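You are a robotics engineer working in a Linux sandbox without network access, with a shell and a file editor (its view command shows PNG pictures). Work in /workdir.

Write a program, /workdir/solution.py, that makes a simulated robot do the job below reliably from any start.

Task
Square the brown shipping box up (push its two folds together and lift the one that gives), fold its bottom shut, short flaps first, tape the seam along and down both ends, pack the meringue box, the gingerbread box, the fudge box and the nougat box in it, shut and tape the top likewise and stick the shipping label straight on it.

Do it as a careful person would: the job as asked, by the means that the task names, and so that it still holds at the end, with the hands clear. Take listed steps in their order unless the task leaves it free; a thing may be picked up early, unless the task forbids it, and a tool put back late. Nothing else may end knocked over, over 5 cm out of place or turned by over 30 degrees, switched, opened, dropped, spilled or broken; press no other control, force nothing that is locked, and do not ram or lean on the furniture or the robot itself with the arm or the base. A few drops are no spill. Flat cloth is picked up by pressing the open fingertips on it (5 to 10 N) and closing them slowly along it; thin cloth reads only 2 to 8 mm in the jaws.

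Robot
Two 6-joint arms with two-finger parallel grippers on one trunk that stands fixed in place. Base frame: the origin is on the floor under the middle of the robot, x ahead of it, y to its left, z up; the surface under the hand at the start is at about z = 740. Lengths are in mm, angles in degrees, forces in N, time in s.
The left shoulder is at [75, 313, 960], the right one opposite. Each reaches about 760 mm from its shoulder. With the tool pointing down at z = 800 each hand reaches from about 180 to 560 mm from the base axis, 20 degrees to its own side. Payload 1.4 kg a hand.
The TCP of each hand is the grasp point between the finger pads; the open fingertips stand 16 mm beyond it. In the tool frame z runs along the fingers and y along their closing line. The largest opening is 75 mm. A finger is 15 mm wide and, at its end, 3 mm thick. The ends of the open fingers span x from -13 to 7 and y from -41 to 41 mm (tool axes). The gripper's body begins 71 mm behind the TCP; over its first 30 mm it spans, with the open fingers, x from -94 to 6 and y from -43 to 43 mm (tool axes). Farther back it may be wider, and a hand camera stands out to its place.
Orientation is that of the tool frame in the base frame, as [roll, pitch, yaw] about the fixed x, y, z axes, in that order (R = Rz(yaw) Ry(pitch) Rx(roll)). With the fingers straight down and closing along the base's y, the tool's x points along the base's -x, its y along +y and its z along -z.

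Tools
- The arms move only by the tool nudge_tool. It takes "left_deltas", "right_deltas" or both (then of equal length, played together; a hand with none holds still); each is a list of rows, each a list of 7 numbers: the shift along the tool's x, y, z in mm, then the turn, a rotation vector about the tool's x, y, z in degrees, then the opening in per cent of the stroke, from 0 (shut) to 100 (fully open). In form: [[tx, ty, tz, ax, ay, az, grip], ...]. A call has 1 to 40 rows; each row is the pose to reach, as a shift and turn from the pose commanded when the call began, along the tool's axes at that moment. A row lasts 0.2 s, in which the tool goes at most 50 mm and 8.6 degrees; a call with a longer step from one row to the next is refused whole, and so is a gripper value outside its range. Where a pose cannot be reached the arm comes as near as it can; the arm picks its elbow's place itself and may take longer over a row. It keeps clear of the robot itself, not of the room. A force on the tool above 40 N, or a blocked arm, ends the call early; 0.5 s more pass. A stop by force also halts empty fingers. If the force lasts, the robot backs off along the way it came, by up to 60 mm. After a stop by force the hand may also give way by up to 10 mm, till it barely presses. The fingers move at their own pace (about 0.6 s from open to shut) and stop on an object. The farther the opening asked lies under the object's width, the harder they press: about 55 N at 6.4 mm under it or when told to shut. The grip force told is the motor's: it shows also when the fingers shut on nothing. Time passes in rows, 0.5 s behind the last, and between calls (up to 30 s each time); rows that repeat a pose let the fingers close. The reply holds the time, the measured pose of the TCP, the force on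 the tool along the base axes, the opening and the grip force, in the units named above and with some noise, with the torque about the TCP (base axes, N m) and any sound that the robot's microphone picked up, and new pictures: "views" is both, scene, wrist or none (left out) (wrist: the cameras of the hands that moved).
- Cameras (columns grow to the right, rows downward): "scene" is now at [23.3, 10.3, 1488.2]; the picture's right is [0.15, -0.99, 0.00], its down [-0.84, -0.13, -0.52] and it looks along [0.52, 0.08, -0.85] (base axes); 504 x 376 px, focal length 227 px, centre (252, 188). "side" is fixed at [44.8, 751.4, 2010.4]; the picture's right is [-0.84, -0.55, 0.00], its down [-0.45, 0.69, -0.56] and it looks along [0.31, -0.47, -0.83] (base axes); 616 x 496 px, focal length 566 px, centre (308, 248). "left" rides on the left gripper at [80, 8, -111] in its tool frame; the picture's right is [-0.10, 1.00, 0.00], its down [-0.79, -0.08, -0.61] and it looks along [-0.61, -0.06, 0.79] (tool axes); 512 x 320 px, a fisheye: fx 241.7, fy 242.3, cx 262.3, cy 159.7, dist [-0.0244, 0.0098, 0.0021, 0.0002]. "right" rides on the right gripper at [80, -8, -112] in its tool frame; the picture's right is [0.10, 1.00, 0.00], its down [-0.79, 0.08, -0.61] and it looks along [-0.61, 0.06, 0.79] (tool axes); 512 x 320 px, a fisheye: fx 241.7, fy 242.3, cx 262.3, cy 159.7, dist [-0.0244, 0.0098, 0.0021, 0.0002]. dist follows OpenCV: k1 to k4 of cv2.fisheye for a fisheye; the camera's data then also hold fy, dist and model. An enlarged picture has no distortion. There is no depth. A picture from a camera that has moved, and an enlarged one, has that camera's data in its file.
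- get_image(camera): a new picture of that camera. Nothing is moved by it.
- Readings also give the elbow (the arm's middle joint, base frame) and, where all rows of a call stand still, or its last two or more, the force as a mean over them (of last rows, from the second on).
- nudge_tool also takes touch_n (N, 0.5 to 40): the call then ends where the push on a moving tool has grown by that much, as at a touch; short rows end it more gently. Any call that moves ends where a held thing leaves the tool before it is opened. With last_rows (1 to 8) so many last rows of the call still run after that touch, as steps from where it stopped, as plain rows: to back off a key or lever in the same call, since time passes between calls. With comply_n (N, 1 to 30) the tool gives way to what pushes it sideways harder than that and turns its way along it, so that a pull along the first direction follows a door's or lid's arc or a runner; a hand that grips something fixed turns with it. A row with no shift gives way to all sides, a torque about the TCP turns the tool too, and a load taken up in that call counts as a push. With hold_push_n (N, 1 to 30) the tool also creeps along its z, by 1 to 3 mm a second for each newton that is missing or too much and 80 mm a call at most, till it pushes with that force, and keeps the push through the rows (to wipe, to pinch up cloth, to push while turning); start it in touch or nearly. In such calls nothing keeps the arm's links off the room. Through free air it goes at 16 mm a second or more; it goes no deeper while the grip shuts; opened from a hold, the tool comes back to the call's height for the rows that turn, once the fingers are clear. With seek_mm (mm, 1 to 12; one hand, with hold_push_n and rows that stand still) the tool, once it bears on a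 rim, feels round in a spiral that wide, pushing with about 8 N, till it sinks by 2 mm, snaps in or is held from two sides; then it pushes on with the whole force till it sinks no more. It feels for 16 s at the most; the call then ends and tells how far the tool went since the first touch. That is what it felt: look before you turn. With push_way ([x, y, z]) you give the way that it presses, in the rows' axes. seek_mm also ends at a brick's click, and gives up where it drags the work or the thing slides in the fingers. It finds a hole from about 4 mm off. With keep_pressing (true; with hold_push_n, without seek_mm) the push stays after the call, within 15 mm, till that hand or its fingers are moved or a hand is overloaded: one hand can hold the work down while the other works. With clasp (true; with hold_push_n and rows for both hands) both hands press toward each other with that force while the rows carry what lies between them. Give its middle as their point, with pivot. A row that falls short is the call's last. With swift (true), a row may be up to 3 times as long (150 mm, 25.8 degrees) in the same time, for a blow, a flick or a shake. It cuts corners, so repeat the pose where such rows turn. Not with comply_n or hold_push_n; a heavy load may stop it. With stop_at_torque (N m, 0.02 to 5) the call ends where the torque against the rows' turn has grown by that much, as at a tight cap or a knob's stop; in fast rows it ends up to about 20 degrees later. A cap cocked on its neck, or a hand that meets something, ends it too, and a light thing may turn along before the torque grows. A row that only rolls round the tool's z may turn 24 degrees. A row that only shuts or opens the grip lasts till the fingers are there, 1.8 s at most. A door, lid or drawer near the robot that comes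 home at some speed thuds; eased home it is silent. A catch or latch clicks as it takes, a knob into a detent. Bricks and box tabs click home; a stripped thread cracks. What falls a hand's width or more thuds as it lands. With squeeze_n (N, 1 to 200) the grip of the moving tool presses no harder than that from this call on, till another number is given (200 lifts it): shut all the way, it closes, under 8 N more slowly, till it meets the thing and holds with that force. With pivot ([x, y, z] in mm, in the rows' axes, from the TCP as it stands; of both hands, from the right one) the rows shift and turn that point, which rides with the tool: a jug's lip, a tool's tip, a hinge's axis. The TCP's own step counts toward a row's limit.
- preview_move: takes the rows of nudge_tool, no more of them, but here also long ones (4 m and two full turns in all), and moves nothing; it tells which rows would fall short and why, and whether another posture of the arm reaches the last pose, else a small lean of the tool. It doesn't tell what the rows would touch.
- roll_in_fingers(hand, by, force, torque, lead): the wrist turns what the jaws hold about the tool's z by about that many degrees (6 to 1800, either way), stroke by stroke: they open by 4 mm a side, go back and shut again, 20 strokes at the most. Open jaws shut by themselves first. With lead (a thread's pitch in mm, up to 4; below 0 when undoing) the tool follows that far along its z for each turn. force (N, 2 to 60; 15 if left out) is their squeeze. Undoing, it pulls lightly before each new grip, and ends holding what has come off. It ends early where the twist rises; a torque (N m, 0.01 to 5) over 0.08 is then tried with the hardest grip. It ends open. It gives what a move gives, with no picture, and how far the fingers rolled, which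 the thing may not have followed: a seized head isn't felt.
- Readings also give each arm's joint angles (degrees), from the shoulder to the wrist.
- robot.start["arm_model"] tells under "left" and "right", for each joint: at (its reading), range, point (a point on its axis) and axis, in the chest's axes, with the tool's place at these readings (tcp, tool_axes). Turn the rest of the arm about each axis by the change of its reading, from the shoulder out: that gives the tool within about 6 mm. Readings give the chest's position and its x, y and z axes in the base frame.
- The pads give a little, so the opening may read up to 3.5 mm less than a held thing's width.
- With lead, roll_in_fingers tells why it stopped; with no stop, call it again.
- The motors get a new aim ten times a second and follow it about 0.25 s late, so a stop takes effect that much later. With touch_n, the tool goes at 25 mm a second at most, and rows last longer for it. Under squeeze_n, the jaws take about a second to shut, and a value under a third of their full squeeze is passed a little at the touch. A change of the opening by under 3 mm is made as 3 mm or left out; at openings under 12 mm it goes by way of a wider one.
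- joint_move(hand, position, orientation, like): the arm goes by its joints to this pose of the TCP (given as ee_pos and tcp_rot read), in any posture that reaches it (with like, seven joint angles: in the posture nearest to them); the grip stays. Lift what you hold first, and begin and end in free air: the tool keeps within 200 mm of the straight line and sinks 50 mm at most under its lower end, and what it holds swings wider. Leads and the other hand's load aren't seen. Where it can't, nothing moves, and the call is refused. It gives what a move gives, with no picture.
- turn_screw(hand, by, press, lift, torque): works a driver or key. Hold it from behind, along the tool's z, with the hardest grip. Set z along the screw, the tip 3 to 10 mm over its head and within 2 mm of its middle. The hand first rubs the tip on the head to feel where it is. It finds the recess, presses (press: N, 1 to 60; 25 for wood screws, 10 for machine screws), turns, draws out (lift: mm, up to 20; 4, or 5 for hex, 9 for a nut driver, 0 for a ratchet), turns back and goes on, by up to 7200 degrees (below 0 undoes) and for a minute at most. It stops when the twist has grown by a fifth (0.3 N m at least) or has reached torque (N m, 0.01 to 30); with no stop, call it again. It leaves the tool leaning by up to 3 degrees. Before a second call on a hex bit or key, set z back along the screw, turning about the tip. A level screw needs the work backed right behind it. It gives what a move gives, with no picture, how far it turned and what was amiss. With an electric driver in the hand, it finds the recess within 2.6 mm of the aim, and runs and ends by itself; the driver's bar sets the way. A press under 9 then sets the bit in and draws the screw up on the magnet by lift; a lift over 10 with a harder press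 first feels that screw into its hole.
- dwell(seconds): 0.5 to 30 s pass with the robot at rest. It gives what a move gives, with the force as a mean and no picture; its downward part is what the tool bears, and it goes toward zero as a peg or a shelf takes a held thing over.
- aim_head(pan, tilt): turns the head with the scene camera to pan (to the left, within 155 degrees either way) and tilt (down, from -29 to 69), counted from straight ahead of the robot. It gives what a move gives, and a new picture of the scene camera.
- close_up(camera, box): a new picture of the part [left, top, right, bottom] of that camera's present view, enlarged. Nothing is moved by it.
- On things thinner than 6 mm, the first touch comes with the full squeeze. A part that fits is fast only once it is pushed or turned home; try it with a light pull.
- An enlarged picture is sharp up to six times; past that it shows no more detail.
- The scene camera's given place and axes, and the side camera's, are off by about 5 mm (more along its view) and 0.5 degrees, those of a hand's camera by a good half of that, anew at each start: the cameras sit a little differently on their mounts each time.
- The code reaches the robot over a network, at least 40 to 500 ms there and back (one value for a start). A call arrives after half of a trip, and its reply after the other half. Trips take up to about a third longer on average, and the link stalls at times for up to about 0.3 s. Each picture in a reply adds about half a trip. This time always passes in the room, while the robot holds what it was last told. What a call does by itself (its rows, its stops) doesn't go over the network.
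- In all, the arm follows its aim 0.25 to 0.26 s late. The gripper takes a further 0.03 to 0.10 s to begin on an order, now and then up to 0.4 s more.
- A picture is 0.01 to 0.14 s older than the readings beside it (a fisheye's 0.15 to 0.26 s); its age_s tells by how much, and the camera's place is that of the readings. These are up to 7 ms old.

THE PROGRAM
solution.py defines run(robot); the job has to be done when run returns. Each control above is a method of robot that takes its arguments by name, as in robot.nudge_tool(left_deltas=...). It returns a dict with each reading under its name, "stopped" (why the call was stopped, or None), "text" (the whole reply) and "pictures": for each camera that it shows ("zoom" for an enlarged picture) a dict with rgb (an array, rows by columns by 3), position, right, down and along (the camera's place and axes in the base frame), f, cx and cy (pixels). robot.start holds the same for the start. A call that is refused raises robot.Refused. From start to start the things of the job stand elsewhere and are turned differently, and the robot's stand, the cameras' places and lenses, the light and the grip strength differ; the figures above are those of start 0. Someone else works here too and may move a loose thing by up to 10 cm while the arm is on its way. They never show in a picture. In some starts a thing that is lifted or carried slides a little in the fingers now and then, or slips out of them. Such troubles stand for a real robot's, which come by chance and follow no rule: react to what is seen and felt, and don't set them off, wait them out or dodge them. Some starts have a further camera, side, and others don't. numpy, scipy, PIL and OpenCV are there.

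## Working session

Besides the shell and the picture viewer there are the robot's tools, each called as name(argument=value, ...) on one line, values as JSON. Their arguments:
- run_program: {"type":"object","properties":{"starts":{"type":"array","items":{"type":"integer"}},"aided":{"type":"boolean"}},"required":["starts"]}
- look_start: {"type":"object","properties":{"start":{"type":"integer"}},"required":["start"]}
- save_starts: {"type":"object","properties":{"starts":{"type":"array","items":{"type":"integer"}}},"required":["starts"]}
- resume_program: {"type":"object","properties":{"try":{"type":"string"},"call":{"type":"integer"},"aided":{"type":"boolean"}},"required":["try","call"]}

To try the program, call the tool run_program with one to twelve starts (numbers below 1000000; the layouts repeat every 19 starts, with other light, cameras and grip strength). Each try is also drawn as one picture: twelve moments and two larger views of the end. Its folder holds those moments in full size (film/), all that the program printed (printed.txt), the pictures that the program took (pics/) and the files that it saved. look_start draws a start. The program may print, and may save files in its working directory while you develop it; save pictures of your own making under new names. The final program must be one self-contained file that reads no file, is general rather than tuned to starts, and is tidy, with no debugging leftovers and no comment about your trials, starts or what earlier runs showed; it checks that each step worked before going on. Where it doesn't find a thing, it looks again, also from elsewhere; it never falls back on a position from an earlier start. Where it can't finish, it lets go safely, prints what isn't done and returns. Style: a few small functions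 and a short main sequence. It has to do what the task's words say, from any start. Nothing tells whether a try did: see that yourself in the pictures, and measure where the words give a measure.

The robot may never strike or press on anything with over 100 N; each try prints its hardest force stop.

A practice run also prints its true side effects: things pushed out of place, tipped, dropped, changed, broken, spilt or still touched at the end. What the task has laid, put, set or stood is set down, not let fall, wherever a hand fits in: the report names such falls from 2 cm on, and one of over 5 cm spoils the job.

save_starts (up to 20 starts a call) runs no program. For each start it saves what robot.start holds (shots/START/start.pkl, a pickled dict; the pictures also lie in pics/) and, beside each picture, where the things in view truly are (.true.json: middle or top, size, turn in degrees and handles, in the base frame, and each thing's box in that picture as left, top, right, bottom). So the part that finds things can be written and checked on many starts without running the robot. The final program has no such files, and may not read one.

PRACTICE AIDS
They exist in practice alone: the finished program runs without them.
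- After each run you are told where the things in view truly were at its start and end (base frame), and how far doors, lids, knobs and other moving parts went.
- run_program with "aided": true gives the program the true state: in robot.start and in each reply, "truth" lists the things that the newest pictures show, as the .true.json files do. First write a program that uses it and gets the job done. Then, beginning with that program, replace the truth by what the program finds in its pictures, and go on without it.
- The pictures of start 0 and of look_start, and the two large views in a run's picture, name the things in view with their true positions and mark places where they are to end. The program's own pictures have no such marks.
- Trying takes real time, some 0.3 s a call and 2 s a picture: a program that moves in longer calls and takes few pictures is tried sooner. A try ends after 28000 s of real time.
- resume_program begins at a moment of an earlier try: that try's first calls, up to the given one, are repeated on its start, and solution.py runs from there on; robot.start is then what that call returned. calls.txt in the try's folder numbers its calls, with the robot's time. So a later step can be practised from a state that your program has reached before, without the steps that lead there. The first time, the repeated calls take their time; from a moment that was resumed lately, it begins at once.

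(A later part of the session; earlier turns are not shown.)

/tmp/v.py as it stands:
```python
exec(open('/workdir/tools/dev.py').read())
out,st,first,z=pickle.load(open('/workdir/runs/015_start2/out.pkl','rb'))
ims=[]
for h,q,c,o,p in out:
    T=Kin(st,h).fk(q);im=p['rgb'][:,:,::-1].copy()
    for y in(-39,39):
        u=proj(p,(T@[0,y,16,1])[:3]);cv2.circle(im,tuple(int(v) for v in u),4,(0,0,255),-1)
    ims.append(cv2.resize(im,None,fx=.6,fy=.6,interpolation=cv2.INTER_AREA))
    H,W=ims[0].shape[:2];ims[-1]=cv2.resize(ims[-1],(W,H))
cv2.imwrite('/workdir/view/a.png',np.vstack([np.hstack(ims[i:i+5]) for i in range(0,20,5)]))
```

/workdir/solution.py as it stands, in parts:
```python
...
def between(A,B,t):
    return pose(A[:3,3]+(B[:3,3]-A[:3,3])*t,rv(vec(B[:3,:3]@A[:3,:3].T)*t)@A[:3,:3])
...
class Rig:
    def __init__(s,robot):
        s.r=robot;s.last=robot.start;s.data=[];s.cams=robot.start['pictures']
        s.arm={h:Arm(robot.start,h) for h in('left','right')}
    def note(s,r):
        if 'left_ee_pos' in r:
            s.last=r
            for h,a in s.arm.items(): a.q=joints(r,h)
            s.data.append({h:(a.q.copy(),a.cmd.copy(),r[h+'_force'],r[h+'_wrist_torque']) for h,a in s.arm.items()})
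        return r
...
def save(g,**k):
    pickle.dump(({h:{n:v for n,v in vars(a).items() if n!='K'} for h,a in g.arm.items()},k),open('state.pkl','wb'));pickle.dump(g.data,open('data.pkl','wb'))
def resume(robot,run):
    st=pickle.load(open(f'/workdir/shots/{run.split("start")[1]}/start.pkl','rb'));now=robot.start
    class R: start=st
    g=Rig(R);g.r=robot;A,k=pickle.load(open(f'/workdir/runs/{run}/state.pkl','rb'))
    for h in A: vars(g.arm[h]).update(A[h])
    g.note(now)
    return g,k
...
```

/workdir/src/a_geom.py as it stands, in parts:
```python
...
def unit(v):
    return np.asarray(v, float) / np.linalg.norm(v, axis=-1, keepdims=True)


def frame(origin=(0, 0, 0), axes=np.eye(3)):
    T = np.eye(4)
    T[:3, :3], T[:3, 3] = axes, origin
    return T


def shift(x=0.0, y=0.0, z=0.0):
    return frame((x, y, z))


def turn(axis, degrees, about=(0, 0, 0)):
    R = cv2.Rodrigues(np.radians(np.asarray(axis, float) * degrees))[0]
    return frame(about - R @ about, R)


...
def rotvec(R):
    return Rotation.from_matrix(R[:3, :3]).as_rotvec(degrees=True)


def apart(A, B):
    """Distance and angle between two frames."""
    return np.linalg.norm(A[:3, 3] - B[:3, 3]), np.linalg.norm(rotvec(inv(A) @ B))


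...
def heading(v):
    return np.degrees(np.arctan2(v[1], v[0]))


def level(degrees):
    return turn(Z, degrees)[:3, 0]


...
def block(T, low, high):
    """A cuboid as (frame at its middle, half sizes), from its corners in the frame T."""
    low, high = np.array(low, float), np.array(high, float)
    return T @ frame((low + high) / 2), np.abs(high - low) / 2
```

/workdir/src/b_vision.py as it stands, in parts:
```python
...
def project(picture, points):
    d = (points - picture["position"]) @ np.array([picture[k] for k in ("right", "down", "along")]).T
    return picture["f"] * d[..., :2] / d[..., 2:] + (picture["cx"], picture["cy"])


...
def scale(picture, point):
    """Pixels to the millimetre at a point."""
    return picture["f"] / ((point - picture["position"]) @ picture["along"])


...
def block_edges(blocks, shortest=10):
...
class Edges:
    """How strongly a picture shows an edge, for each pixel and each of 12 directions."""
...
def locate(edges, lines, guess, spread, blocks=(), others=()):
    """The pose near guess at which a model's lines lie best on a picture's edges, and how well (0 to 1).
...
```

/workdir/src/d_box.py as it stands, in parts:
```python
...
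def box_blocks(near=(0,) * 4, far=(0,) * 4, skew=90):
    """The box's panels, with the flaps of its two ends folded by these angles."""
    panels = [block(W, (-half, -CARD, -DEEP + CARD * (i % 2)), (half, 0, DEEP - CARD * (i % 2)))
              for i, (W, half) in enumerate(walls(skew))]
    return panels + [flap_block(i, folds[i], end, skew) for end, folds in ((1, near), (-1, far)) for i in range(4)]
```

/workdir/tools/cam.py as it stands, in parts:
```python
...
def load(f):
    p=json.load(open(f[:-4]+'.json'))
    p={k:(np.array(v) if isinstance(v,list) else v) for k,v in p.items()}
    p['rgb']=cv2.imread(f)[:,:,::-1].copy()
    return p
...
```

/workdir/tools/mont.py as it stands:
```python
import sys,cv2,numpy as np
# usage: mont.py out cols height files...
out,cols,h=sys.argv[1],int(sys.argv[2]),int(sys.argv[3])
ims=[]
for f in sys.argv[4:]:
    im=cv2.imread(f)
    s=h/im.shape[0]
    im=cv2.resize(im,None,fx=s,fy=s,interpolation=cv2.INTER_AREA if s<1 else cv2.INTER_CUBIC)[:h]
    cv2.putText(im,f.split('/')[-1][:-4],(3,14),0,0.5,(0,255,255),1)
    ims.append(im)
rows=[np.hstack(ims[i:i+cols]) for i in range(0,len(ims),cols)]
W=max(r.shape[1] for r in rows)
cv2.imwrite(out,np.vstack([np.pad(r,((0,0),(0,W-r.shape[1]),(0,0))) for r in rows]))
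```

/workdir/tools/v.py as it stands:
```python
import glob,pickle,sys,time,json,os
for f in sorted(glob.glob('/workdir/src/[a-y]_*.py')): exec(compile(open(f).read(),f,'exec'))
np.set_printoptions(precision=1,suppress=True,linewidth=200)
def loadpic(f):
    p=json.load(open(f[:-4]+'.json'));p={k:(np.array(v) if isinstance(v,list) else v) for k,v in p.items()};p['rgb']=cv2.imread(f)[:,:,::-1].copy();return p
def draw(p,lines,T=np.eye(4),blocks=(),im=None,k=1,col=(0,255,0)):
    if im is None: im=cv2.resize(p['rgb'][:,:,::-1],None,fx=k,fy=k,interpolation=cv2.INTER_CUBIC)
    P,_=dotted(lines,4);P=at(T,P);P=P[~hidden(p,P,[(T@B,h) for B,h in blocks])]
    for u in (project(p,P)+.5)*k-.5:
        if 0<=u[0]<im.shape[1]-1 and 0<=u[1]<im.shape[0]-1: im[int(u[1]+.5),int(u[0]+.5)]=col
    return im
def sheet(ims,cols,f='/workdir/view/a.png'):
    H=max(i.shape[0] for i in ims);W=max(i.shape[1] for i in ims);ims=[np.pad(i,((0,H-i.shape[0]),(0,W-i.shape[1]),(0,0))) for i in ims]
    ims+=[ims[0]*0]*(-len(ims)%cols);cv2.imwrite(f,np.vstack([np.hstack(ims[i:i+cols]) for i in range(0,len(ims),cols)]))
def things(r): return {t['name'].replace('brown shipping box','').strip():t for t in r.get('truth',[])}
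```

View /workdir/view/a.png

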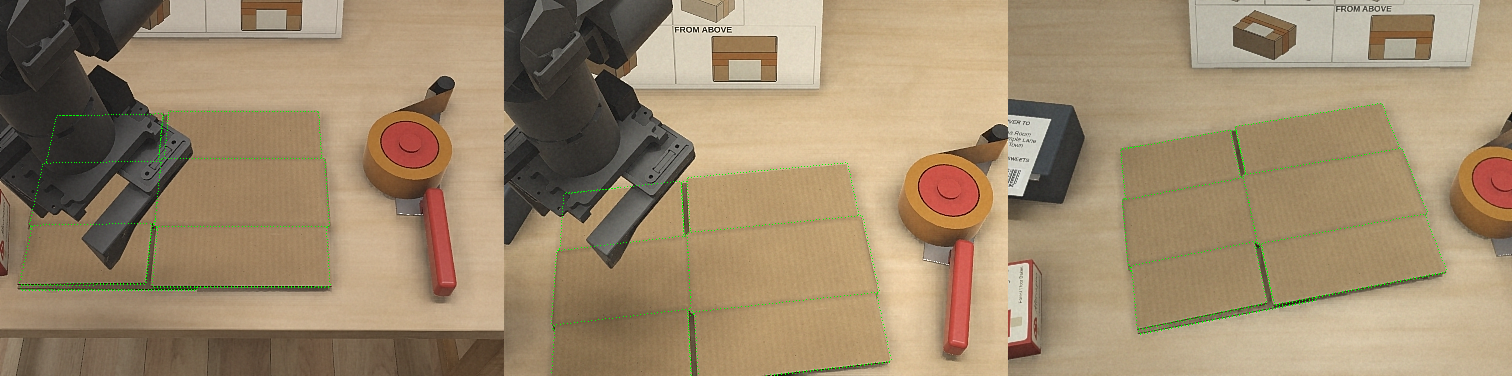

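```bash
cd /workdir/src; cat > c_robot.py <<'E'

# ---------------------------------------------------------------- the arms

JOINTS = [0, 1, 3, 4, 5, 6]                           # the readings that belong to real joints
STIFFNESS = np.radians([80, 80, 80, 12, 12, 12]) * 1000  # N mm per degree
FRICTION = np.array([0.4, 1.1, 1.0, 1.0, 1.1, 1.1])   # degrees by which a joint trails its command
PARKED = np.array([-42.0, 0, 95, 75, 90, 0])
SHOWN = np.array([[26, 54, 48, 79, 90, 35], [-17, 40, 66, 75, 38, -102], [-27, 36, 70, 67, 42, 16],
                  [-39, 6, 125, 54, 45, 1], [1, 1, 103, 76, 90, 44], [8, -23, 131, 43, 36, -66],
                  [6, -43, 159, 13, 36, -87], [44, -10, 153, -38, 56, -68], [24, 21, 115, -27, 39, -56],
                  [20, 30, 90, 35, 50, -30]], float)   # postures in which the head sees both fingertips
TIP = 16.0                                            # a hand's frame lies this far beyond the TCP


class GiveUp(Exception):
    """A step can't be done."""


def hand(tip, toward, pitch=90, roll=0):
    """A hand frame whose fingers point along this heading and so far down; unrolled, the camera is below."""
    return frame(tip) @ turn(Z, toward) @ turn(Y, 90 + pitch) @ turn(Z, roll)


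def hand_blocks(T, opening=75):
    """The room that a hand takes up."""
    side = opening / 2
    return [block(T, low, high) for low, high in (
        ((-30, -side - 8, -35), (6, side + 8, 0)), ((-65, -side - 18, -60), (6, side + 18, -35)),
        ((-100, -side - 42, -125), (8, side + 42, -60)), ((-80, -36, -250), (0, 36, -125)),
        ((0, -25, -160), (112, 25, -105)))]


class Arm:
    """One arm: its geometry, how far it truly is from its readings, and what it was last told."""

    def __init__(self, start, side):
        model, chest = start["arm_model"][side], np.array(start["chest position"])
        self.zero, self.limits = np.array(model["at"])[JOINTS], np.array(model["range"])[JOINTS].T
        self.pivots, self.axes = np.array(model["point"])[JOINTS] + chest, unit(np.array(model["axis"])[JOINTS])
        self.tool = aim(model["tcp"] + chest, *np.array(model["tool_axes"])[[2, 0]])
        self.error = np.zeros(9)                      # joint offsets and a shift of the shoulder
        self.read = self.goal = self.told = np.array(start[side + "_joint angles"])[JOINTS]
        self.lead, self.bias = np.zeros(6), np.zeros(6)
        self.push, self.grip = np.zeros(3), 100.0

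    def chain(self, q):
        """The TCP's frame, the joints' places and their axes, as the robot reckons them."""
        T, pivots, axes = np.eye(4), [], []
        for pivot, axis, angle in zip(self.pivots, self.axes, q - self.zero):
            pivots.append(at(T, pivot))
            axes.append(T[:3, :3] @ axis)
            T = T @ turn(axis, angle, pivot)
        return T @ self.tool, np.array(pivots), np.array(axes)

    def pose(self, q):
        """Where the hand truly is at these readings."""
        return frame(self.error[6:]) @ self.chain(q + self.error[:6])[0] @ shift(z=TIP)

    def jacobian(self, q):
        T, pivots, axes = self.chain(q + self.error[:6])
        return np.vstack([np.radians(np.cross(axes, at(T, TIP * Z) - pivots)).T, axes.T])

    def solve(self, T, q):
        """The readings near q that put the hand at T, and by how much they miss it."""
        weight = np.array([1, 1, 1, 3, 3, 3])
        for _ in range(40):
            now = self.pose(q)
            miss = np.r_[T[:3, 3] - now[:3, 3], rotvec(T @ inv(now))] * weight
            if np.abs(miss).max() < 0.03:
                break
            J = self.jacobian(q) * weight[:, None]
            step = np.linalg.solve(J.T @ J + 0.01 * np.eye(6), J.T @ miss)
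            q = np.clip(q + step * min(1, 25 / np.abs(step).max()), self.limits[0] + 2, self.limits[1] - 2)
        return q, np.abs(miss).max()

    def give(self, q):
        """How far the soft joints must be told beyond q for the tip to push as wanted."""
        return np.degrees(self.jacobian(q)[:3].T @ self.push) / STIFFNESS

    def command(self, q):
        """The command that brings the arm to q, ahead of it by the joints' friction."""
        self.lead, self.goal = np.clip(self.lead + 2 * (q - self.goal), -FRICTION, FRICTION), q
        return np.clip(q + self.lead + self.bias + self.give(q), *self.limits)

    def blocks(self):
        pivots = self.chain(self.read + self.error[:6])[1] + self.error[6:]
        links = [block(aim(a, b - a, X + Y), (-42, -42, -35), (42, 42, np.linalg.norm(b - a) + 35))
                 for a, b in zip(pivots[1:5], pivots[2:])]
        return links + hand_blocks(self.pose(self.read), 0.75 * self.grip)


class Rig:
    """The robot, moved by true poses of its fingertips."""

    def __init__(self, robot):
        self.robot, self.last = robot, robot.start
        self.arms = {side: Arm(robot.start, side) for side in HANDS}
        self.camera, self.camera_error = robot.start["pictures"]["scene"], np.eye(4)

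    def note(self, reply):
        self.last = reply
        for side, arm in self.arms.items():
            arm.read = np.array(reply[side + "_joint angles"])[JOINTS]
        return reply

    def pose(self, side):
        return self.arms[side].pose(self.arms[side].read)

    def goal(self, side):
        return self.arms[side].pose(self.arms[side].goal)

    def opening(self, side):
        return self.last[side + "_opening"]

    def anchor(self, side):
        """Tell the arm to stay where it is, so that its command is known."""
        arm = self.arms[side]
        q = arm.read
        T = arm.chain(q)[0]
        angles = Rotation.from_matrix(T[:3, :3]).as_euler("xyz", degrees=True)
        self.note(self.robot.joint_move(hand=side, position=T[:3, 3].tolist(), orientation=angles.tolist()))
        arm.told = arm.goal = q
        arm.lead, arm.bias, arm.push = np.zeros(6), np.zeros(6), np.zeros(3)

    def play(self, commands, **options):
        """Send equally long lists of joint commands as rows, split where a step is too long."""
        rows = {side: [] for side in commands}
        for step in zip(*commands.values()):
            ends = {side: ((rows[side] or [self.arms[side].told])[-1], q) for side, q in zip(commands, step)}
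            size = max(np.max(np.array(apart(*map(self.arms[side].pose, pair))) / (46, 7.8))
                       for side, pair in ends.items())
            for side, (a, b) in ends.items():
                rows[side] += list(np.linspace(a, b, int(size) + 2)[1:])
        for first in range(0, len(rows[side]), 40):
            deltas = {}
            for side in rows:
                arm, part = self.arms[side], rows[side][first:first + 40]
                base = inv(arm.chain(arm.told)[0])
                deltas[side + "_deltas"] = [[*D[:3, 3].tolist(), *rotvec(D).tolist(), arm.grip]
                                            for D in (base @ arm.chain(q)[0] for q in part)]
                arm.told = part[-1]
            if self.note(self.robot.nudge_tool(**deltas, **options))["stopped"]:
                log("STOP", self.last["stopped"])
                for side in rows:
                    self.anchor(side)
                return False
        return True

    def move(self, paths, speed=150, push=None):
        """Take the hands through their lists of poses, straight from one to the next, at speed mm/s.

        push gives for a hand the force that its tip is to exert by the end of the first leg.
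        """
        paths = {side: [self.goal(side), *np.reshape(path, (-1, 4, 4))] for side, path in paths.items()}
        commands = {side: [] for side in paths}
        for leg in zip(*(zip(path, path[1:]) for path in paths.values())):
            size = max(max(far, 5 * angle) for far, angle in (apart(*ends) for ends in leg))
            count = max(int(size / (0.2 * speed)) + 1, 4 if push else 1)
            for side, ends in zip(paths, leg):
                arm = self.arms[side]
                pushes = np.linspace(arm.push, (push or {}).get(side, arm.push), count + 1)
                for i in range(1, count + 1):
                    q, miss = arm.solve(between(*ends, i / count), arm.goal)
                    if miss > 2:
                        log("UNREACH", side, round(miss), q)
                    arm.push = pushes[i]
                    commands[side].append(arm.command(q))
            push = None
        return self.play(commands)

    def swing(self, postures):
        """Take the arms to these joint angles, each joint at an even pace."""
        count = int(max(np.abs(q - self.arms[side].goal).max() for side, q in postures.items()) / 6) + 1
        return self.play({side: [self.arms[side].command(step)
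                                 for step in np.linspace(self.arms[side].goal, q, count + 1)[1:]]
                          for side, q in postures.items()})

    def settle(self, *sides):
        """In free air, correct the commands till the hands stand where they should."""
        for _ in range(4):
            commands = {}
            for side in sides:
                arm = self.arms[side]
                miss = arm.goal - arm.read
                if apart(self.pose(side), self.goal(side))[0] > 1.5 or np.abs(miss).max() > 0.7:
                    off = np.abs(miss) > 0.15
                    lead = np.where(off, FRICTION * np.sign(miss), arm.lead)
                    q = arm.told + off * (miss + 0.8 * (lead - arm.lead) * (lead * arm.lead <= 0))
                    arm.lead, arm.bias = lead, q - arm.goal - lead - arm.give(arm.goal)
                    commands[side] = [np.clip(q, *arm.limits)] * 2
            if not commands:
                return
            self.play(commands)

    def grip(self, openings, squeeze=200):
        """Open or shut the fingers to so many millimetres."""
        for side, opening in openings.items():
            self.arms[side].grip = float(np.clip(opening / 0.75, 0, 100))
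        self.play({side: [self.arms[side].told] * 4 for side in openings}, squeeze_n=squeeze)

    def rest(self, seconds=0.6):
        self.note(self.robot.dwell(seconds=seconds))

    def corrected(self, picture):
        axes = {k: self.camera_error[:3, :3] @ picture[k] for k in ("right", "down", "along")}
        return {**picture, **axes, "position": at(self.camera_error, picture["position"])}

    def look(self, point, radius):
        """A close-up from the head of what lies within radius of a point."""
        view, point = self.corrected(self.camera), np.array(point, float)
        size = np.array(view["rgb"].shape[1::-1])
        half = np.minimum(size / size[1] * radius * scale(view, point), size / 2).astype(int)
        middle = np.clip(project(view, point), half, size - half).astype(int)
        reply = self.robot.close_up(camera="scene", box=np.r_[middle - half, middle + half].tolist())
        return self.corrected(reply["pictures"]["zoom"])

    def blocks(self):
        return [b for arm in self.arms.values() for b in arm.blocks()]


# ---------------------------------------------------------------- calibration

def finger_corners(side, opening):
    """The corners of the last 36 mm of a finger in the hand's frame: four at its tip, then four behind."""
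    section = np.array([[5, 0, 0], [-6, 0, 0], [5, 2.5, 0], [-6, 2, 0],
                        [5.5, 0, -36], [-37, 0, -36], [5.5, 9.5, -36], [-37, 9, -36]])
    return (section + (0, opening / 2, 0)) * (1, side, 1)


def finger_match(picture, corners, reach):
    """How well a dark finger with these corners fits, for every shift of up to reach pixels."""
    pixels = project(picture, corners)
    low = np.floor(pixels.min(0)).astype(int) - 8
    size = np.ceil(pixels.max(0)).astype(int) + 8 - low
    shape, root = np.zeros(size[::-1] * 3, np.uint8), np.ones(size[::-1], np.uint8)
    cv2.fillConvexPoly(shape, cv2.convexHull((((pixels - low) * 3 + 1) * 16).astype(np.int32)), 255, shift=4)
    cv2.fillConvexPoly(root, cv2.convexHull((pixels[4:] - low).astype(np.int32)), 0)
    shape = cv2.GaussianBlur(cv2.resize(shape, tuple(size), interpolation=cv2.INTER_AREA) / 255, (0, 0), 1)
    weight = np.clip(cv2.distanceTransform(root, cv2.DIST_L2, 3) / 8 - 0.5, 0, 1)
    outline = (-np.dstack(np.gradient(shape)) * weight[..., None]).astype(np.float32)
    slope = np.dstack(np.gradient(cv2.GaussianBlur(np.log(picture["rgb"].max(2) + np.float32(10)), (0, 0), 0.8)))
    slope /= np.linalg.norm(slope, axis=2, keepdims=True) + 0.1
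    window = cv2.warpAffine(slope, np.c_[np.eye(2), reach - low], tuple(size + 2 * reach))
    return cv2.matchTemplate(window, outline, cv2.TM_CCORR) / np.linalg.norm(outline, axis=2).sum()


def find_fingertips(picture, T, opening, reach, slack):
    """The pixels of both fingertips, sought within reach mm of the pose T; None if they don't show."""
    reach, slack = (int(mm * scale(picture, T[:3, 3])) for mm in (reach, slack))
    fingers = [at(T, finger_corners(side, opening)) for side in (-1, 1)]
    fits = [finger_match(picture, corners, reach + slack) for corners in fingers]
    both = sum(cv2.dilate(fit, np.ones((2 * slack + 1,) * 2)) for fit in fits)[slack:-slack, slack:-slack]
    u, v = cv2.minMaxLoc(cv2.GaussianBlur(both, (0, 0), 2))[3]
    peaks = [cv2.minMaxLoc(fit[v:v + 2 * slack + 1, u:u + 2 * slack + 1]) for fit in fits]
    if min(peak[1] for peak in peaks) < 0.33:
        return None
    return np.array([project(picture, corners[:4].mean(0)) + peak[3] + (u, v) - reach - slack
                     for corners, peak in zip(fingers, peaks)])


def fit_arm(arm, views):
    """Find an arm's errors from (readings, opening, picture) views of its fingertips; True if they agree."""
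    def misses(error):
        arm.error, found = error, []
        for q, opening, picture, pixels in seen:
            tips = at(arm.pose(q), [finger_corners(side, opening)[:4].mean(0) for side in (-1, 1)])
            miss = (project(picture, tips) - pixels) / scale(picture, tips[0])
            found += [miss.mean(0), (miss[0] - miss[1]) / 0.6]
        return np.concatenate(found + [error / (1, 1.5, 1.5, 4, 3, 3, 20, 10, 8)])

    for reach, slack in ((38, 5), (12, 3), (4, 2)):
        seen = [(q, opening, picture, find_fingertips(picture, arm.pose(q), opening, reach, slack))
                for q, opening, picture in views]
        seen = [view for view in seen if view[3] is not None]
        fit = least_squares(misses, arm.error, loss="soft_l1")
        arm.error = fit.x
    log("cal", len(seen), fit.fun[:-9].std(), fit.x)
    return len(seen) >= 6 and np.median(np.abs(fit.fun)) < 1.5


def show_fingers(rig, side):
    views = []
    for q in SHOWN:
        rig.swing({side: q})
        rig.rest()
        views.append((rig.arms[side].read, rig.opening(side), rig.look(rig.pose(side)[:3, 3], 80)))
    rig.swing({side: PARKED})
    return views

E
cat > ../exp/dev.py <<'E'

# ---- dev helpers
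import pickle,os
np.set_printoptions(precision=1,suppress=True,linewidth=200)
LOG=open('log.txt','w')
def log(*a): print(*a,file=LOG,flush=True)
def things(r): return {t['name'].replace('brown shipping box','').strip():t for t in r.get('truth',[])}
def show(g,tag,cam='side',P=None,rad=230):
    if P is None: r=g.robot.get_image(camera=cam)
    else:
        p=g.side if cam=='side' else g.camera;P=np.array(P,float);size=np.array(p['rgb'].shape[1::-1])
        half=np.minimum(size/size[1]*rad*scale(p,P),size/2).astype(int);m=np.clip(project(p,P),half,size-half).astype(int)
        r=g.robot.close_up(camera=cam,box=np.r_[m-half,m+half].tolist())
    g.shots=getattr(g,'shots',0)+1;os.makedirs('s',exist_ok=True)
    cv2.imwrite('s/%02d_%s.png'%(g.shots,tag),list(r['pictures'].values())[0]['rgb'][:,:,::-1])
    t=things(r)
    log(tag,'|',' '.join(f"{''.join(w[0] for w in k.split())}={v['now']:.0f}" for k,v in sorted(t.items()) if 'now' in v and abs(v['now'])>0.6),'| in',t.get('inside',{}).get('top'),t.get('inside',{}).get('yaw'),'| tips',g.pose('left')[:3,3],g.pose('right')[:3,3])
    return t
def save(g,**k):
    pickle.dump(({n:v for n,v in vars(g).items() if n not in('robot','arms')},{h:vars(a) for h,a in g.arms.items()},k),open('state.pkl','wb'))
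def resume(robot,run):
    G,A,k=pickle.load(open(f'/workdir/runs/{run}/state.pkl','rb'))
    g=Rig.__new__(Rig);vars(g).update(G);g.robot=robot;g.arms={};g.shots=0
    for h in A: g.arms[h]=Arm.__new__(Arm);vars(g.arms[h]).update(A[h])
    g.note(robot.start) if 'left_ee_pos' in robot.start else None
    return g,k
E
cat > ../exp/e8.py <<'E'
def run(robot):
    g=Rig(robot);g.side=robot.start['pictures'].get('side')
    for h in HANDS: g.anchor(h)
    g.swing({h:PARKED for h in HANDS})
    g.camera=g.note(robot.aim_head(pan=0,tilt=55))['pictures']['scene']
    B=box_blocks(skew=2);L=block_edges(B)
    T,s=locate(Edges(g.look((430,-30,TABLE),300)),L,aim((400,-30,TABLE+6.8),-X,-Y),(170,0,170,0,45,0),B);log(T[:3,3],s)
    p=g.look(T[:3,3],165)
    T2,s=locate(Edges(p),L,T,(12,18,12,1,1,1),B);log(T2[:3,3],rotvec(inv(T)@T2),s)
    g.camera_error=shift(z=TABLE+6.8-T2[2,3]);T2=g.camera_error@T2
    V={}
    for h in HANDS:
        V[h]=show_fingers(g,h);fit_arm(g.arms[h],V[h])
    z=[g.look([470,y,750],250) for y in(350,0,-350)]
    pickle.dump((V,robot.start,p,z),open('out.pkl','wb'))
    g.rest();save(g,box=T2)
E
cat > ../mk.sh <<'E'
#!/bin/bash
cd /workdir; cat src/[a-y]_*.py exp/dev.py exp/$1.py > solution.py; python3 -m py_compile solution.py
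E
chmod +x ../mk.sh; ../mk.sh e8
```

```text
(no output)
```

run_program(starts=[1], aided=true)

```text
start 1: the program ran to its end; ended at 136 s after 72 calls; force stops 0; side effects: none; picture: runs/017_start1/film.png
truly, at the start (base frame, mm): meringue box middle [409.0, 337.0, 761.0], turned -169.0 degrees; brown shipping box inside top [433.0, 180.0, 823.0], turned -90.0 degrees; gingerbread box middle [401.0, 509.0, 757.0], turned -46.0 degrees; fudge box middle [491.0, -370.0, 755.0], turned 93.0 degrees; nougat box middle [379.0, -408.0, 754.0], turned 130.0 degrees; shipping label middle [583.0, 400.0, 815.0], turned -90.0 degrees; short toadstool stem middle [448.0, -570.0, 777.0], turned -90.0 degrees; tall toadstool stem middle [498.0, -620.0, 788.0], turned -90.0 degrees; chocolate fir middle [548.0, -570.0, 795.0], turned -90.0 degrees; red tape gun middle [486.0, -204.0, 769.0], turned -2.0 degrees; short toadstool stem middle [448.0, -670.0, 777.0], turned -90.0 degrees; chocolate fir middle [548.0, -620.0, 795.0], turned -90.0 degrees; cake pillar middle [598.0, -570.0, 801.0], turned -90.0 degrees; drying block middle [523.0, -645.0, 754.0], turned -90.0 degrees; chocolate fir middle [548.0, -670.0, 795.0], turned -90.0 degrees; cake pillar middle [598.0, -620.0, 801.0], turned -90.0 degrees
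truly, at the end (base frame, mm): meringue box middle [409.0, 337.0, 761.0], turned -169.0 degrees; brown shipping box inside top [433.0, 180.0, 823.0], turned -90.0 degrees; gingerbread box middle [401.0, 509.0, 757.0], turned -46.0 degrees; fudge box middle [491.0, -370.0, 755.0], turned 93.0 degrees; nougat box middle [379.0, -408.0, 754.0], turned 130.0 degrees; shipping label middle [583.0, 400.0, 815.0], turned -90.0 degrees; short toadstool stem middle [448.0, -570.0, 777.0], turned -90.0 degrees; short toadstool stem middle [448.0, -670.0, 777.0], turned -90.0 degrees; tall toadstool stem middle [498.0, -620.0, 788.0], turned -90.0 degrees; chocolate fir middle [548.0, -570.0, 795.0], turned -90.0 degrees; chocolate fir middle [548.0, -620.0, 795.0], turned -90.0 degrees; brown shipping box left bottom flap middle [391.0, 210.0, 748.0], turned to 0.0 degrees (shut 90.0, open 0.0); drying block middle [523.0, -645.0, 754.0], turned -90.0 degrees; chocolate fir middle [548.0, -670.0, 795.0], turned -90.0 degrees; cake pillar middle [598.0, -570.0, 801.0], turned -90.0 degrees; brown shipping box front bottom flap middle [387.0, 180.0, 742.0], turned to 0.0 degrees (shut 90.0, open 0.0)
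truly, parts that move: brown shipping box left bottom flap turns from 90 (shut) to 0 (open) degrees: 0 at the start, 0 to 0 on the way, 0 at the end; brown shipping box front bottom flap turns from 90 (shut) to 0 (open) degrees: 0 at the start, 0 to 0 on the way, 0 at the end; brown shipping box back wall turns from 90 (shut) to 0 (open) degrees: 178 at the start, 178 to 178 on the way, 178 at the end; brown shipping box back bottom flap turns from 90 (shut) to 0 (open) degrees: 0 at the start, 0 to 0 on the way, 0 at the end; brown shipping box right wall turns from 90 (shut) to 0 (open) degrees: 2 at the start, 2 to 2 on the way, 2 at the end; brown shipping box right bottom flap turns from 90 (shut) to 0 (open) degrees: -0 at the start, -0 to -0 on the way, -0 at the end; brown shipping box left wall turns from 90 (shut) to 0 (open) degrees: 2 at the start, 2 to 2 on the way, 2 at the end; brown shipping box back top flap turns from 90 (shut) to 0 (open) degrees: 0 at the start, 0 to 0 on the way, 0 at the end
```

```bash
cd /workdir; d=$(ls -d runs/* | tail -1); echo $d; cat $d/log.txt; tail -2 $d/calls.txt
```

```text
runs/017_start1
[467.5  97.3 746.8] 0.50262713
[464.3  95.  754.2] [-0.6  0.1 -0.5] 0.49499768
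cal 9 0.7977472262409321 [ 0.   0.1  1.  -0.  -1.2 -2.  -5.3 -2.5  2.6]
cal 8 0.9474990309493497 [ -0.5   0.4   0.1  -3.8  -1.3   2.1 -27.2  -7.1   2.3]
71 134.3 s close_up
72 135.9 s dwell
```

```bash
cd /workdir; cat > exp/e9.py <<'E'
def leaning(tip,yaw,tilt,pitch):
    return turn(level(yaw),tilt,np.array(tip,float))@hand(tip,yaw,pitch)
def touch(g,h,T):
    g.move({h:shift(z=12)@T});g.settle(h);g.move({h:shift(z=-12)@T},speed=30);g.rest()
    a=g.arms[h];z=g.pose(h)[2,3];log('touch',h,z,'cmd',a.pose(a.told)[2,3],g.last[h+'_force'])
    g.move({h:shift(z=12)@T},speed=60);return z
def run(robot):
    g,k=resume(robot,'017_start1');B=k['box'];c=B[:3,3];yaw=heading(B[:3,0])+90
    f,l=level(yaw),level(yaw+90)
    P=lambda a,b,z:np.r_[(c+a*f+b*l)[:2],z]
    Lh=lambda b,z:leaning(P(-25,b,z),yaw,-25,62)
    Rh=lambda b,z:leaning(P(-25,-b,z),yaw,28,65)
    g.grip({'left':0,'right':0})
    g.move({'left':Lh(205,860),'right':Rh(205,860)})
    zl=touch(g,'left',Lh(203,740));zr=touch(g,'right',Rh(203,740))
    for dl,dr in((3,9),(3,6)):
        g.move({'left':Lh(203,740+dl),'right':Rh(203,740+dr)},speed=60);g.settle('left','right')
        g.move({'left':Lh(191,740+dl),'right':Rh(191,740+dr)},speed=30);show(g,'contact',P=c)
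        g.move({'left':Lh(191,740+dl),'right':Rh(191,740+dr)},push={'left':-8*l,'right':8*l});show(g,'8N',P=c)
        g.move({'left':Lh(191,740+dl),'right':Rh(191,740+dr+8)},push={'left':-16*l,'right':16*l});show(g,'16N',P=c)
        g.move({'left':Lh(191,740+dl),'right':Rh(191,740+dr+20)},push={'left':-26*l,'right':26*l});show(g,'26N',P=c)
        log(g.last['left_force'],g.last['right_force'])
        g.move({'left':Lh(191,740+dl),'right':Rh(191,740+dr)},push={'left':0*l,'right':0*l})
        g.move({'left':Lh(203,740+dl),'right':Rh(203,740+dr)},speed=60)
E
./mk.sh e9
```

```text
(no output)
```

resume_program(try="017_start1", call=72, aided=true)

```text
start 1: the program ran to its end; ended at 202 s after 49 calls; force stops 1, the hardest at 40 N; side effects: order back bottom is still touched; picture: runs/018_start1/film.png
truly, at the start (base frame, mm): meringue box middle [409.0, 337.0, 761.0], turned -169.0 degrees; brown shipping box inside top [433.0, 180.0, 823.0], turned -90.0 degrees; gingerbread box middle [401.0, 509.0, 757.0], turned -46.0 degrees; fudge box middle [491.0, -370.0, 755.0], turned 93.0 degrees; nougat box middle [379.0, -408.0, 754.0], turned 130.0 degrees; shipping label middle [583.0, 400.0, 815.0], turned -90.0 degrees; short toadstool stem middle [448.0, -570.0, 777.0], turned -90.0 degrees; tall toadstool stem middle [498.0, -620.0, 788.0], turned -90.0 degrees; chocolate fir middle [548.0, -570.0, 795.0], turned -90.0 degrees; red tape gun middle [486.0, -204.0, 769.0], turned -2.0 degrees; short toadstool stem middle [448.0, -670.0, 777.0], turned -90.0 degrees; chocolate fir middle [548.0, -620.0, 795.0], turned -90.0 degrees; cake pillar middle [598.0, -570.0, 801.0], turned -90.0 degrees; drying block middle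 [523.0, -645.0, 754.0], turned -90.0 degrees; chocolate fir middle [548.0, -670.0, 795.0], turned -90.0 degrees; cake pillar middle [598.0, -620.0, 801.0], turned -90.0 degrees
truly, at the end (base frame, mm): meringue box middle [392.0, 371.0, 761.0], turned -167.0 degrees; brown shipping box inside top [420.0, 131.0, 827.0], turned -75.0 degrees; gingerbread box middle [401.0, 509.0, 757.0], turned -46.0 degrees; fudge box middle [491.0, -370.0, 755.0], turned 93.0 degrees; nougat box middle [379.0, -408.0, 754.0], turned 130.0 degrees; shipping label middle [583.0, 400.0, 815.0], turned -90.0 degrees; brown shipping box right bottom flap middle [429.0, -61.0, 742.0], turned to 0.0 degrees (shut 90.0, open 0.0); brown shipping box back bottom flap middle [417.0, -33.0, 749.0], turned to 0.4 degrees (shut 90.0, open 0.0); brown shipping box right wall middle [513.0, -38.0, 742.0], turned to 2.0 degrees (shut 90.0, open 0.0); brown shipping box back wall middle [505.0, -9.0, 749.0], turned to 178.0 degrees (shut 90.0, open 0.0); red tape gun middle [486.0, -204.0, 769.0], turned -2.0 degrees; brown shipping box left wall middle [455.0, 175.0, 753.0], turned to 2.0 degrees (shut 90.0, open 0.0); brown shipping box left top flap middle [539.0, 198.0, 753.0], turned to 0.0 degrees (shut 90.0, open 0.0); brown shipping box right top flap middle [597.0, -14.0, 742.0], turned to 0.0 degrees (shut 90.0, open 0.0); brown shipping box left bottom flap middle [370.0, 151.0, 753.0], turned to 0.0 degrees (shut 90.0, open 0.0); brown shipping box front top flap middle [551.0, 170.0, 746.0], turned to 0.0 degrees (shut 90.0, open 0.0)
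truly, parts that move: brown shipping box left bottom flap turns from 90 (shut) to 0 (open) degrees: 0 at the start, 0 to 0 on the way, 0 at the end; brown shipping box front bottom flap turns from 90 (shut) to 0 (open) degrees: 0 at the start, 0 to 0.1 on the way, 0.1 at the end; brown shipping box back wall turns from 90 (shut) to 0 (open) degrees: 178 at the start, 178 to 178 on the way, 178 at the end; brown shipping box back bottom flap turns from 90 (shut) to 0 (open) degrees: 0 at the start, 0 to 0.5 on the way, 0.4 at the end; brown shipping box right wall turns from 90 (shut) to 0 (open) degrees: 2 at the start, 2 to 2 on the way, 2 at the end; brown shipping box right bottom flap turns from 90 (shut) to 0 (open) degrees: -0 at the start, -0.1 to -0 on the way, 0 at the end; brown shipping box left wall turns from 90 (shut) to 0 (open) degrees: 2 at the start, 2 to 2 on the way, 2 at the end; brown shipping box back top flap turns from 90 (shut) to 0 (open) degrees: 0 at the start, 0 to 0 on the way, 0 at the end
```

```bash
cd /workdir; cat > l.sh <<'E'
#!/bin/bash
# l.sh [cols height] : log of last run and montage of its shots
cd /workdir; d=$(ls -d runs/* | tail -1); echo $d; cat $d/log.txt | cut -c1-220; tail -1 $d/calls.txt; rm -f view/a.png
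[ -n "$1" ] && python3 tools/mont.py view/a.png $1 $2 $(ls $d/s/*.png | sed -n "${3:-p}"); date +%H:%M
E
chmod +x l.sh; ./l.sh 4 300
```

```text
runs/018_start1
touch left 752.062471722698 cmd 699.1786427043314 [-5.6, -1.9, 25.2]
touch right 738.2539234990873 cmd 728.7388206633564 [-8.6, -4.7, 10.1]
contact | bw=178 lw=2 rw=2 | in [433.0, 180.0, 823.0] -90.0 | tips [439.3 294.9 742.5] [440.7 -97.3 749.3]
8N | bw=178 lw=2 rw=2 | in [435.0, 184.0, 823.0] -91.0 | tips [431.6 288.5 739.6] [436.6 -64.8 759.7]
16N | bw=178 lw=2 rw=2 | in [435.0, 184.0, 823.0] -91.0 | tips [431.1 286.  740. ] [428.  -32.4 784.8]
STOP stopped in row 4 (left hand): the force on the tool passed its limit at 40 N (the readings are from after the stop); the commanded pose is now the measured one
26N | bw=178 lw=2 rw=2 | in [415.0, 114.0, 823.0] -74.0 | tips [372.5 217.1 740.9] [415.2   1.9 815.6]
[0.1, 0.3, -0.2] [-0.1, 0.3, -0.8]
contact | bw=178 lw=2 rw=2 | in [413.0, 110.0, 827.0] -70.0 | tips [438.6 288.4 741.1] [ 445.3 -100.6  747.1]
8N | bw=178 lw=2 rw=2 | in [417.0, 127.0, 823.0] -72.0 | tips [429.8 257.8 744. ] [440.5 -69.7 754.2]
16N | bw=178 lw=2 rw=2 | in [417.0, 127.0, 823.0] -72.0 | tips [416.8 224.8 753. ] [427.9 -35.8 773.9]
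26N | bw=178 lw=2 rw=2 | in [417.0, 127.0, 823.0] -72.0 | tips [395.4 187.2 766.1] [411.1   5.1 809.2]
[-0.6, 0.2, 1.7] [0.1, -0.9, -3.8]
121 201.7 s nudge_tool
07:41
```

```bash
cd /workdir; cat >> exp/dev.py <<'E'
def lowest(T,op=0):
    return min(at(T,finger_corners(s,op))[:,2].min() for s in(-1,1))
def touch(g,h,T,op=0):
    a=g.arms[h];T=shift(z=TABLE-lowest(T,op))@T
    g.move({h:shift(z=14)@T});g.settle(h);g.move({h:shift(z=-12)@T},speed=30);g.rest()
    q=a.read-(a.goal-a.read)/6;dz=TABLE-lowest(a.pose(q),op);log('touch',h,'dz',dz,g.pose(h)[:3,3]-T[:3,3],g.last[h+'_force'])
    g.move({h:shift(z=14)@T},speed=60);a.error[8]+=dz
E
cat > exp/e10.py <<'E'
def run(robot):
    g,k=resume(robot,'017_start1');B=k['box'];c=B[:3,3];yaw=heading(B[:3,0])+90
    f,l=level(yaw),level(yaw+90)
    P=lambda a,b,z:np.r_[(c+a*f+(190-b)*l)[:2],z]
    Lh=lambda a,z:hand(P(a,90,z),yaw-15,48,90)
    Rh=lambda a,z:hand(P(a,320,z),yaw+15,40,-90)
    g.grip({'left':0,'right':0})
    g.move({'left':Lh(-145,860),'right':Rh(-145,860)})
    touch(g,'left',Lh(-145,740));touch(g,'right',Rh(-145,740))
    C=P(-100,190,750)
    g.move({'left':Lh(-140,749)},speed=60);g.settle('left')
    g.move({'left':Lh(-126,749)},speed=20);show(g,'Lin',P=C,rad=150)
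    g.move({'left':Lh(-126,746)},speed=20,push={'left':-8*Z});show(g,'pin',P=C,rad=150)
    g.move({'right':Rh(-142,743)},speed=60);g.settle('right')
    g.move({'right':Rh(-124,743)},speed=20);show(g,'Rin',P=C,rad=150)
    for z,a in((755,-122),(770,-116),(790,-108),(820,-95)):
        g.move({'right':Rh(a,z)},speed=30);show(g,'z%d'%z,P=C,rad=200)
    g.rest();save(g,box=B)
E
./mk.sh e10
```

```text
(no output)
```

resume_program(try="017_start1", call=72, aided=true)

```text
start 1: the program ran to its end; ended at 198 s after 44 calls; force stops 1, the hardest at 42 N; side effects: order left bottom is still touched; picture: runs/019_start1/film.png
truly, at the start (base frame, mm): meringue box middle [409.0, 337.0, 761.0], turned -169.0 degrees; brown shipping box inside top [433.0, 180.0, 823.0], turned -90.0 degrees; gingerbread box middle [401.0, 509.0, 757.0], turned -46.0 degrees; fudge box middle [491.0, -370.0, 755.0], turned 93.0 degrees; nougat box middle [379.0, -408.0, 754.0], turned 130.0 degrees; shipping label middle [583.0, 400.0, 815.0], turned -90.0 degrees; short toadstool stem middle [448.0, -570.0, 777.0], turned -90.0 degrees; tall toadstool stem middle [498.0, -620.0, 788.0], turned -90.0 degrees; chocolate fir middle [548.0, -570.0, 795.0], turned -90.0 degrees; red tape gun middle [486.0, -204.0, 769.0], turned -2.0 degrees; short toadstool stem middle [448.0, -670.0, 777.0], turned -90.0 degrees; chocolate fir middle [548.0, -620.0, 795.0], turned -90.0 degrees; cake pillar middle [598.0, -570.0, 801.0], turned -90.0 degrees; drying block middle [523.0, -645.0, 754.0], turned -90.0 degrees; chocolate fir middle [548.0, -670.0, 795.0], turned -90.0 degrees; cake pillar middle [598.0, -620.0, 801.0], turned -90.0 degrees
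truly, at the end (base frame, mm): brown shipping box middle [479.0, 180.0, 742.0], turned -90.0 degrees; meringue box middle [409.0, 337.0, 761.0], turned -169.0 degrees; brown shipping box inside top [435.0, 180.0, 823.0], turned -90.0 degrees; gingerbread box middle [401.0, 509.0, 757.0], turned -46.0 degrees; fudge box middle [491.0, -370.0, 755.0], turned 93.0 degrees; shipping label middle [583.0, 400.0, 815.0], turned -90.0 degrees; brown shipping box left bottom flap middle [392.0, 209.0, 748.0], turned to 0.5 degrees (shut 90.0, open 0.0); brown shipping box front bottom flap middle [388.0, 179.0, 742.0], turned to -0.1 degrees (shut 90.0, open 0.0); brown shipping box right bottom flap middle [393.0, -11.0, 745.0], turned to -0.1 degrees (shut 90.0, open 0.0); brown shipping box back bottom flap middle [389.0, 19.0, 751.0], turned to 0.4 degrees (shut 90.0, open 0.0); brown shipping box left wall middle [479.0, 210.0, 748.0], turned to 2.0 degrees (shut 90.0, open 0.0); brown shipping box right wall middle [480.0, -10.0, 745.0], turned to 2.0 degrees (shut 90.0, open 0.0); brown shipping box back wall middle [480.0, 20.0, 751.0], turned to 178.0 degrees (shut 90.0, open 0.0); brown shipping box left top flap middle [566.0, 211.0, 748.0], turned to 0.0 degrees (shut 90.0, open 0.0); brown shipping box right top flap middle [568.0, -9.0, 745.0], turned to 0.0 degrees (shut 90.0, open 0.0); brown shipping box front top flap middle [571.0, 181.0, 742.0], turned to 0.0 degrees (shut 90.0, open 0.0)
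truly, parts that move: brown shipping box left bottom flap turns from 90 (shut) to 0 (open) degrees: 0 at the start, 0 to 0.5 on the way, 0.5 at the end; brown shipping box front bottom flap turns from 90 (shut) to 0 (open) degrees: 0 at the start, -0.1 to 0 on the way, -0.1 at the end; brown shipping box right bottom flap turns from 90 (shut) to 0 (open) degrees: -0 at the start, -0.1 to -0 on the way, -0.1 at the end; brown shipping box back bottom flap turns from 90 (shut) to 0 (open) degrees: 0 at the start, 0 to 0.4 on the way, 0.4 at the end; brown shipping box left wall turns from 90 (shut) to 0 (open) degrees: 2 at the start, 2 to 2 on the way, 2 at the end; brown shipping box right wall turns from 90 (shut) to 0 (open) degrees: 2 at the start, 2 to 2 on the way, 2 at the end; brown shipping box back wall turns from 90 (shut) to 0 (open) degrees: 178 at the start, 178 to 178 on the way, 178 at the end; brown shipping box left top flap turns from 90 (shut) to 0 (open) degrees: 0 at the start, 0 to 0 on the way, 0 at the end
```

```bash
cd /workdir; ./l.sh 4 300
```

```text
runs/019_start1
STOP stopped in row 5 (left hand): the force on the tool passed its limit at 42 N (the readings are from after the stop); the commanded pose is now the measured one
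touch left dz -4.80505159830625 [-3.5  6.4  4.7] [0.2, 0.8, -0.5]
touch right dz -7.233723087820408 [13.2 20.8  4.8] [-0.8, -3.5, 6.1]
Lin | bw=178 lw=2 rw=2 | in [433.0, 180.0, 823.0] -89.0 | tips [339.4 193.4 749.6] [324.9 -32.1 753.9]
pin | bw=178 lw=2 rw=2 | in [434.0, 180.0, 823.0] -90.0 | tips [338.  193.5 745.4] [324.4 -31.6 753.9]
Rin | bw=178 lw=2 rw=2 | in [434.0, 180.0, 823.0] -90.0 | tips [338.7 193.5 745.9] [344.1 -26.4 748.3]
z755 | bw=178 lw=2 rw=2 | in [434.0, 180.0, 823.0] -90.0 | tips [338.4 193.8 745.5] [346.  -23.8 758.8]
z770 | bw=178 lw=2 rw=2 | in [434.0, 180.0, 823.0] -90.0 | tips [338.4 193.5 745.4] [352.4 -23.4 776.9]
z790 | bw=178 lw=2 rw=2 | in [434.0, 180.0, 823.0] -90.0 | tips [338.4 193.5 745.4] [357.2 -28.3 795.1]
z820 | bw=178 lw=2 rw=2 | in [435.0, 180.0, 823.0] -90.0 | tips [338.6 193.3 745.6] [364.5 -36.3 821.7]
116 198.2 s dwell
07:44
```

View /workdir/view/a.png

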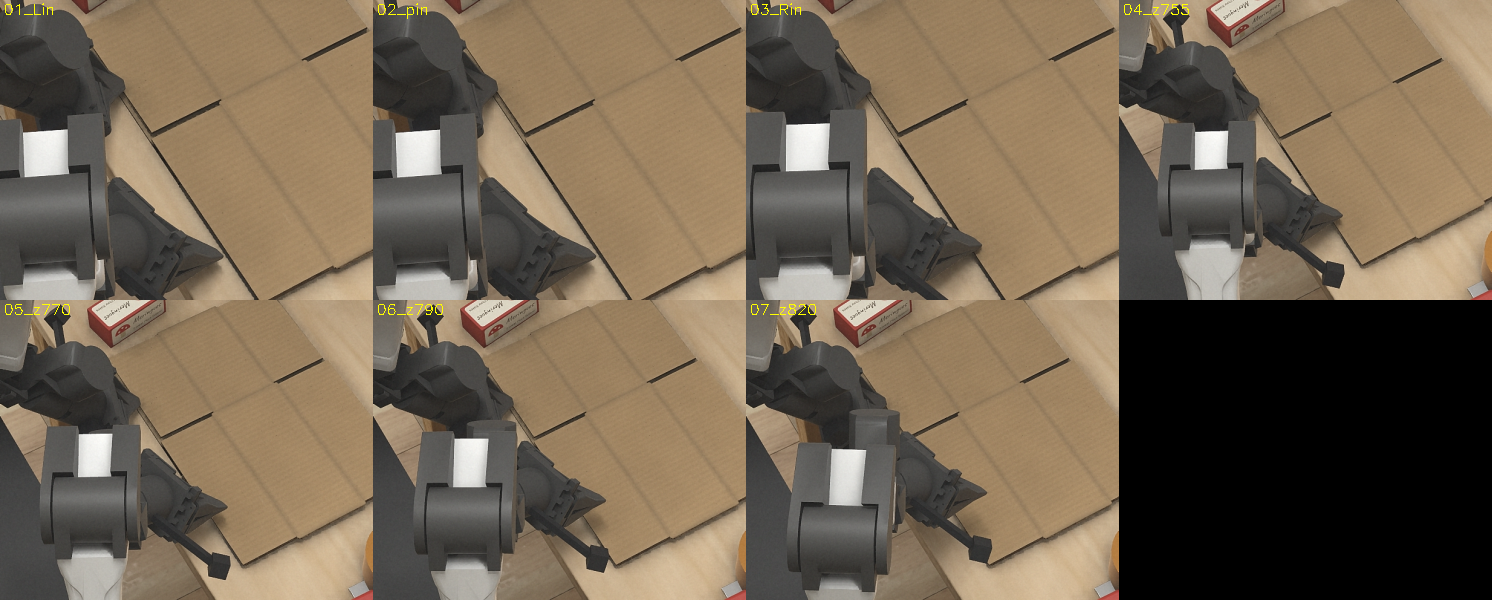

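```bash
cd /workdir; cat >> exp/dev.py <<'E'
def st(g,h,tag=''):
    a=g.arms[h];G=g.goal(h)[:3,3]
    log(tag,h[0],'goal',G,'is',g.pose(h)[:3,3]-G,'told',a.pose(a.told)[:3,3]-G,'q',a.goal.round(),'t-r',a.told-a.read,'bias',a.bias,'F',np.array(g.last[h+'_force']),g.last['text'][:60].replace('\n',' ') if 'short' in g.last['text'] or 'reach' in g.last['text'] else '')
E
cat > exp/e11.py <<'E'
def run(robot):
    g,k=resume(robot,'017_start1');B=k['box'];c=B[:3,3];yaw=heading(B[:3,0])+90
    f,l=level(yaw),level(yaw+90)
    P=lambda a,b,z:np.r_[(c+a*f+(190-b)*l)[:2],z]
    Lh=lambda a,z:hand(P(a,90,z),yaw-15,48,90)
    Rh=lambda a,z:hand(P(a,320,z),yaw+15,40,-90)
    g.grip({'left':0,'right':0})
    g.move({'left':Lh(-145,860),'right':Rh(-145,860)})
    for h,H in(('left',Lh),('right',Rh)):
        st(g,h,'860')
        g.move({h:H(-145,756)});st(g,h,'756');g.settle(h);st(g,h,'settled')
        for z in(750,746,742,738,734):
            g.move({h:H(-145,z)},speed=30);g.rest();st(g,h)
        g.move({h:H(-145,760)},speed=30);g.rest();st(g,h)
    log(g.last['text'])
E
./mk.sh e11
```

```text
(no output)
```

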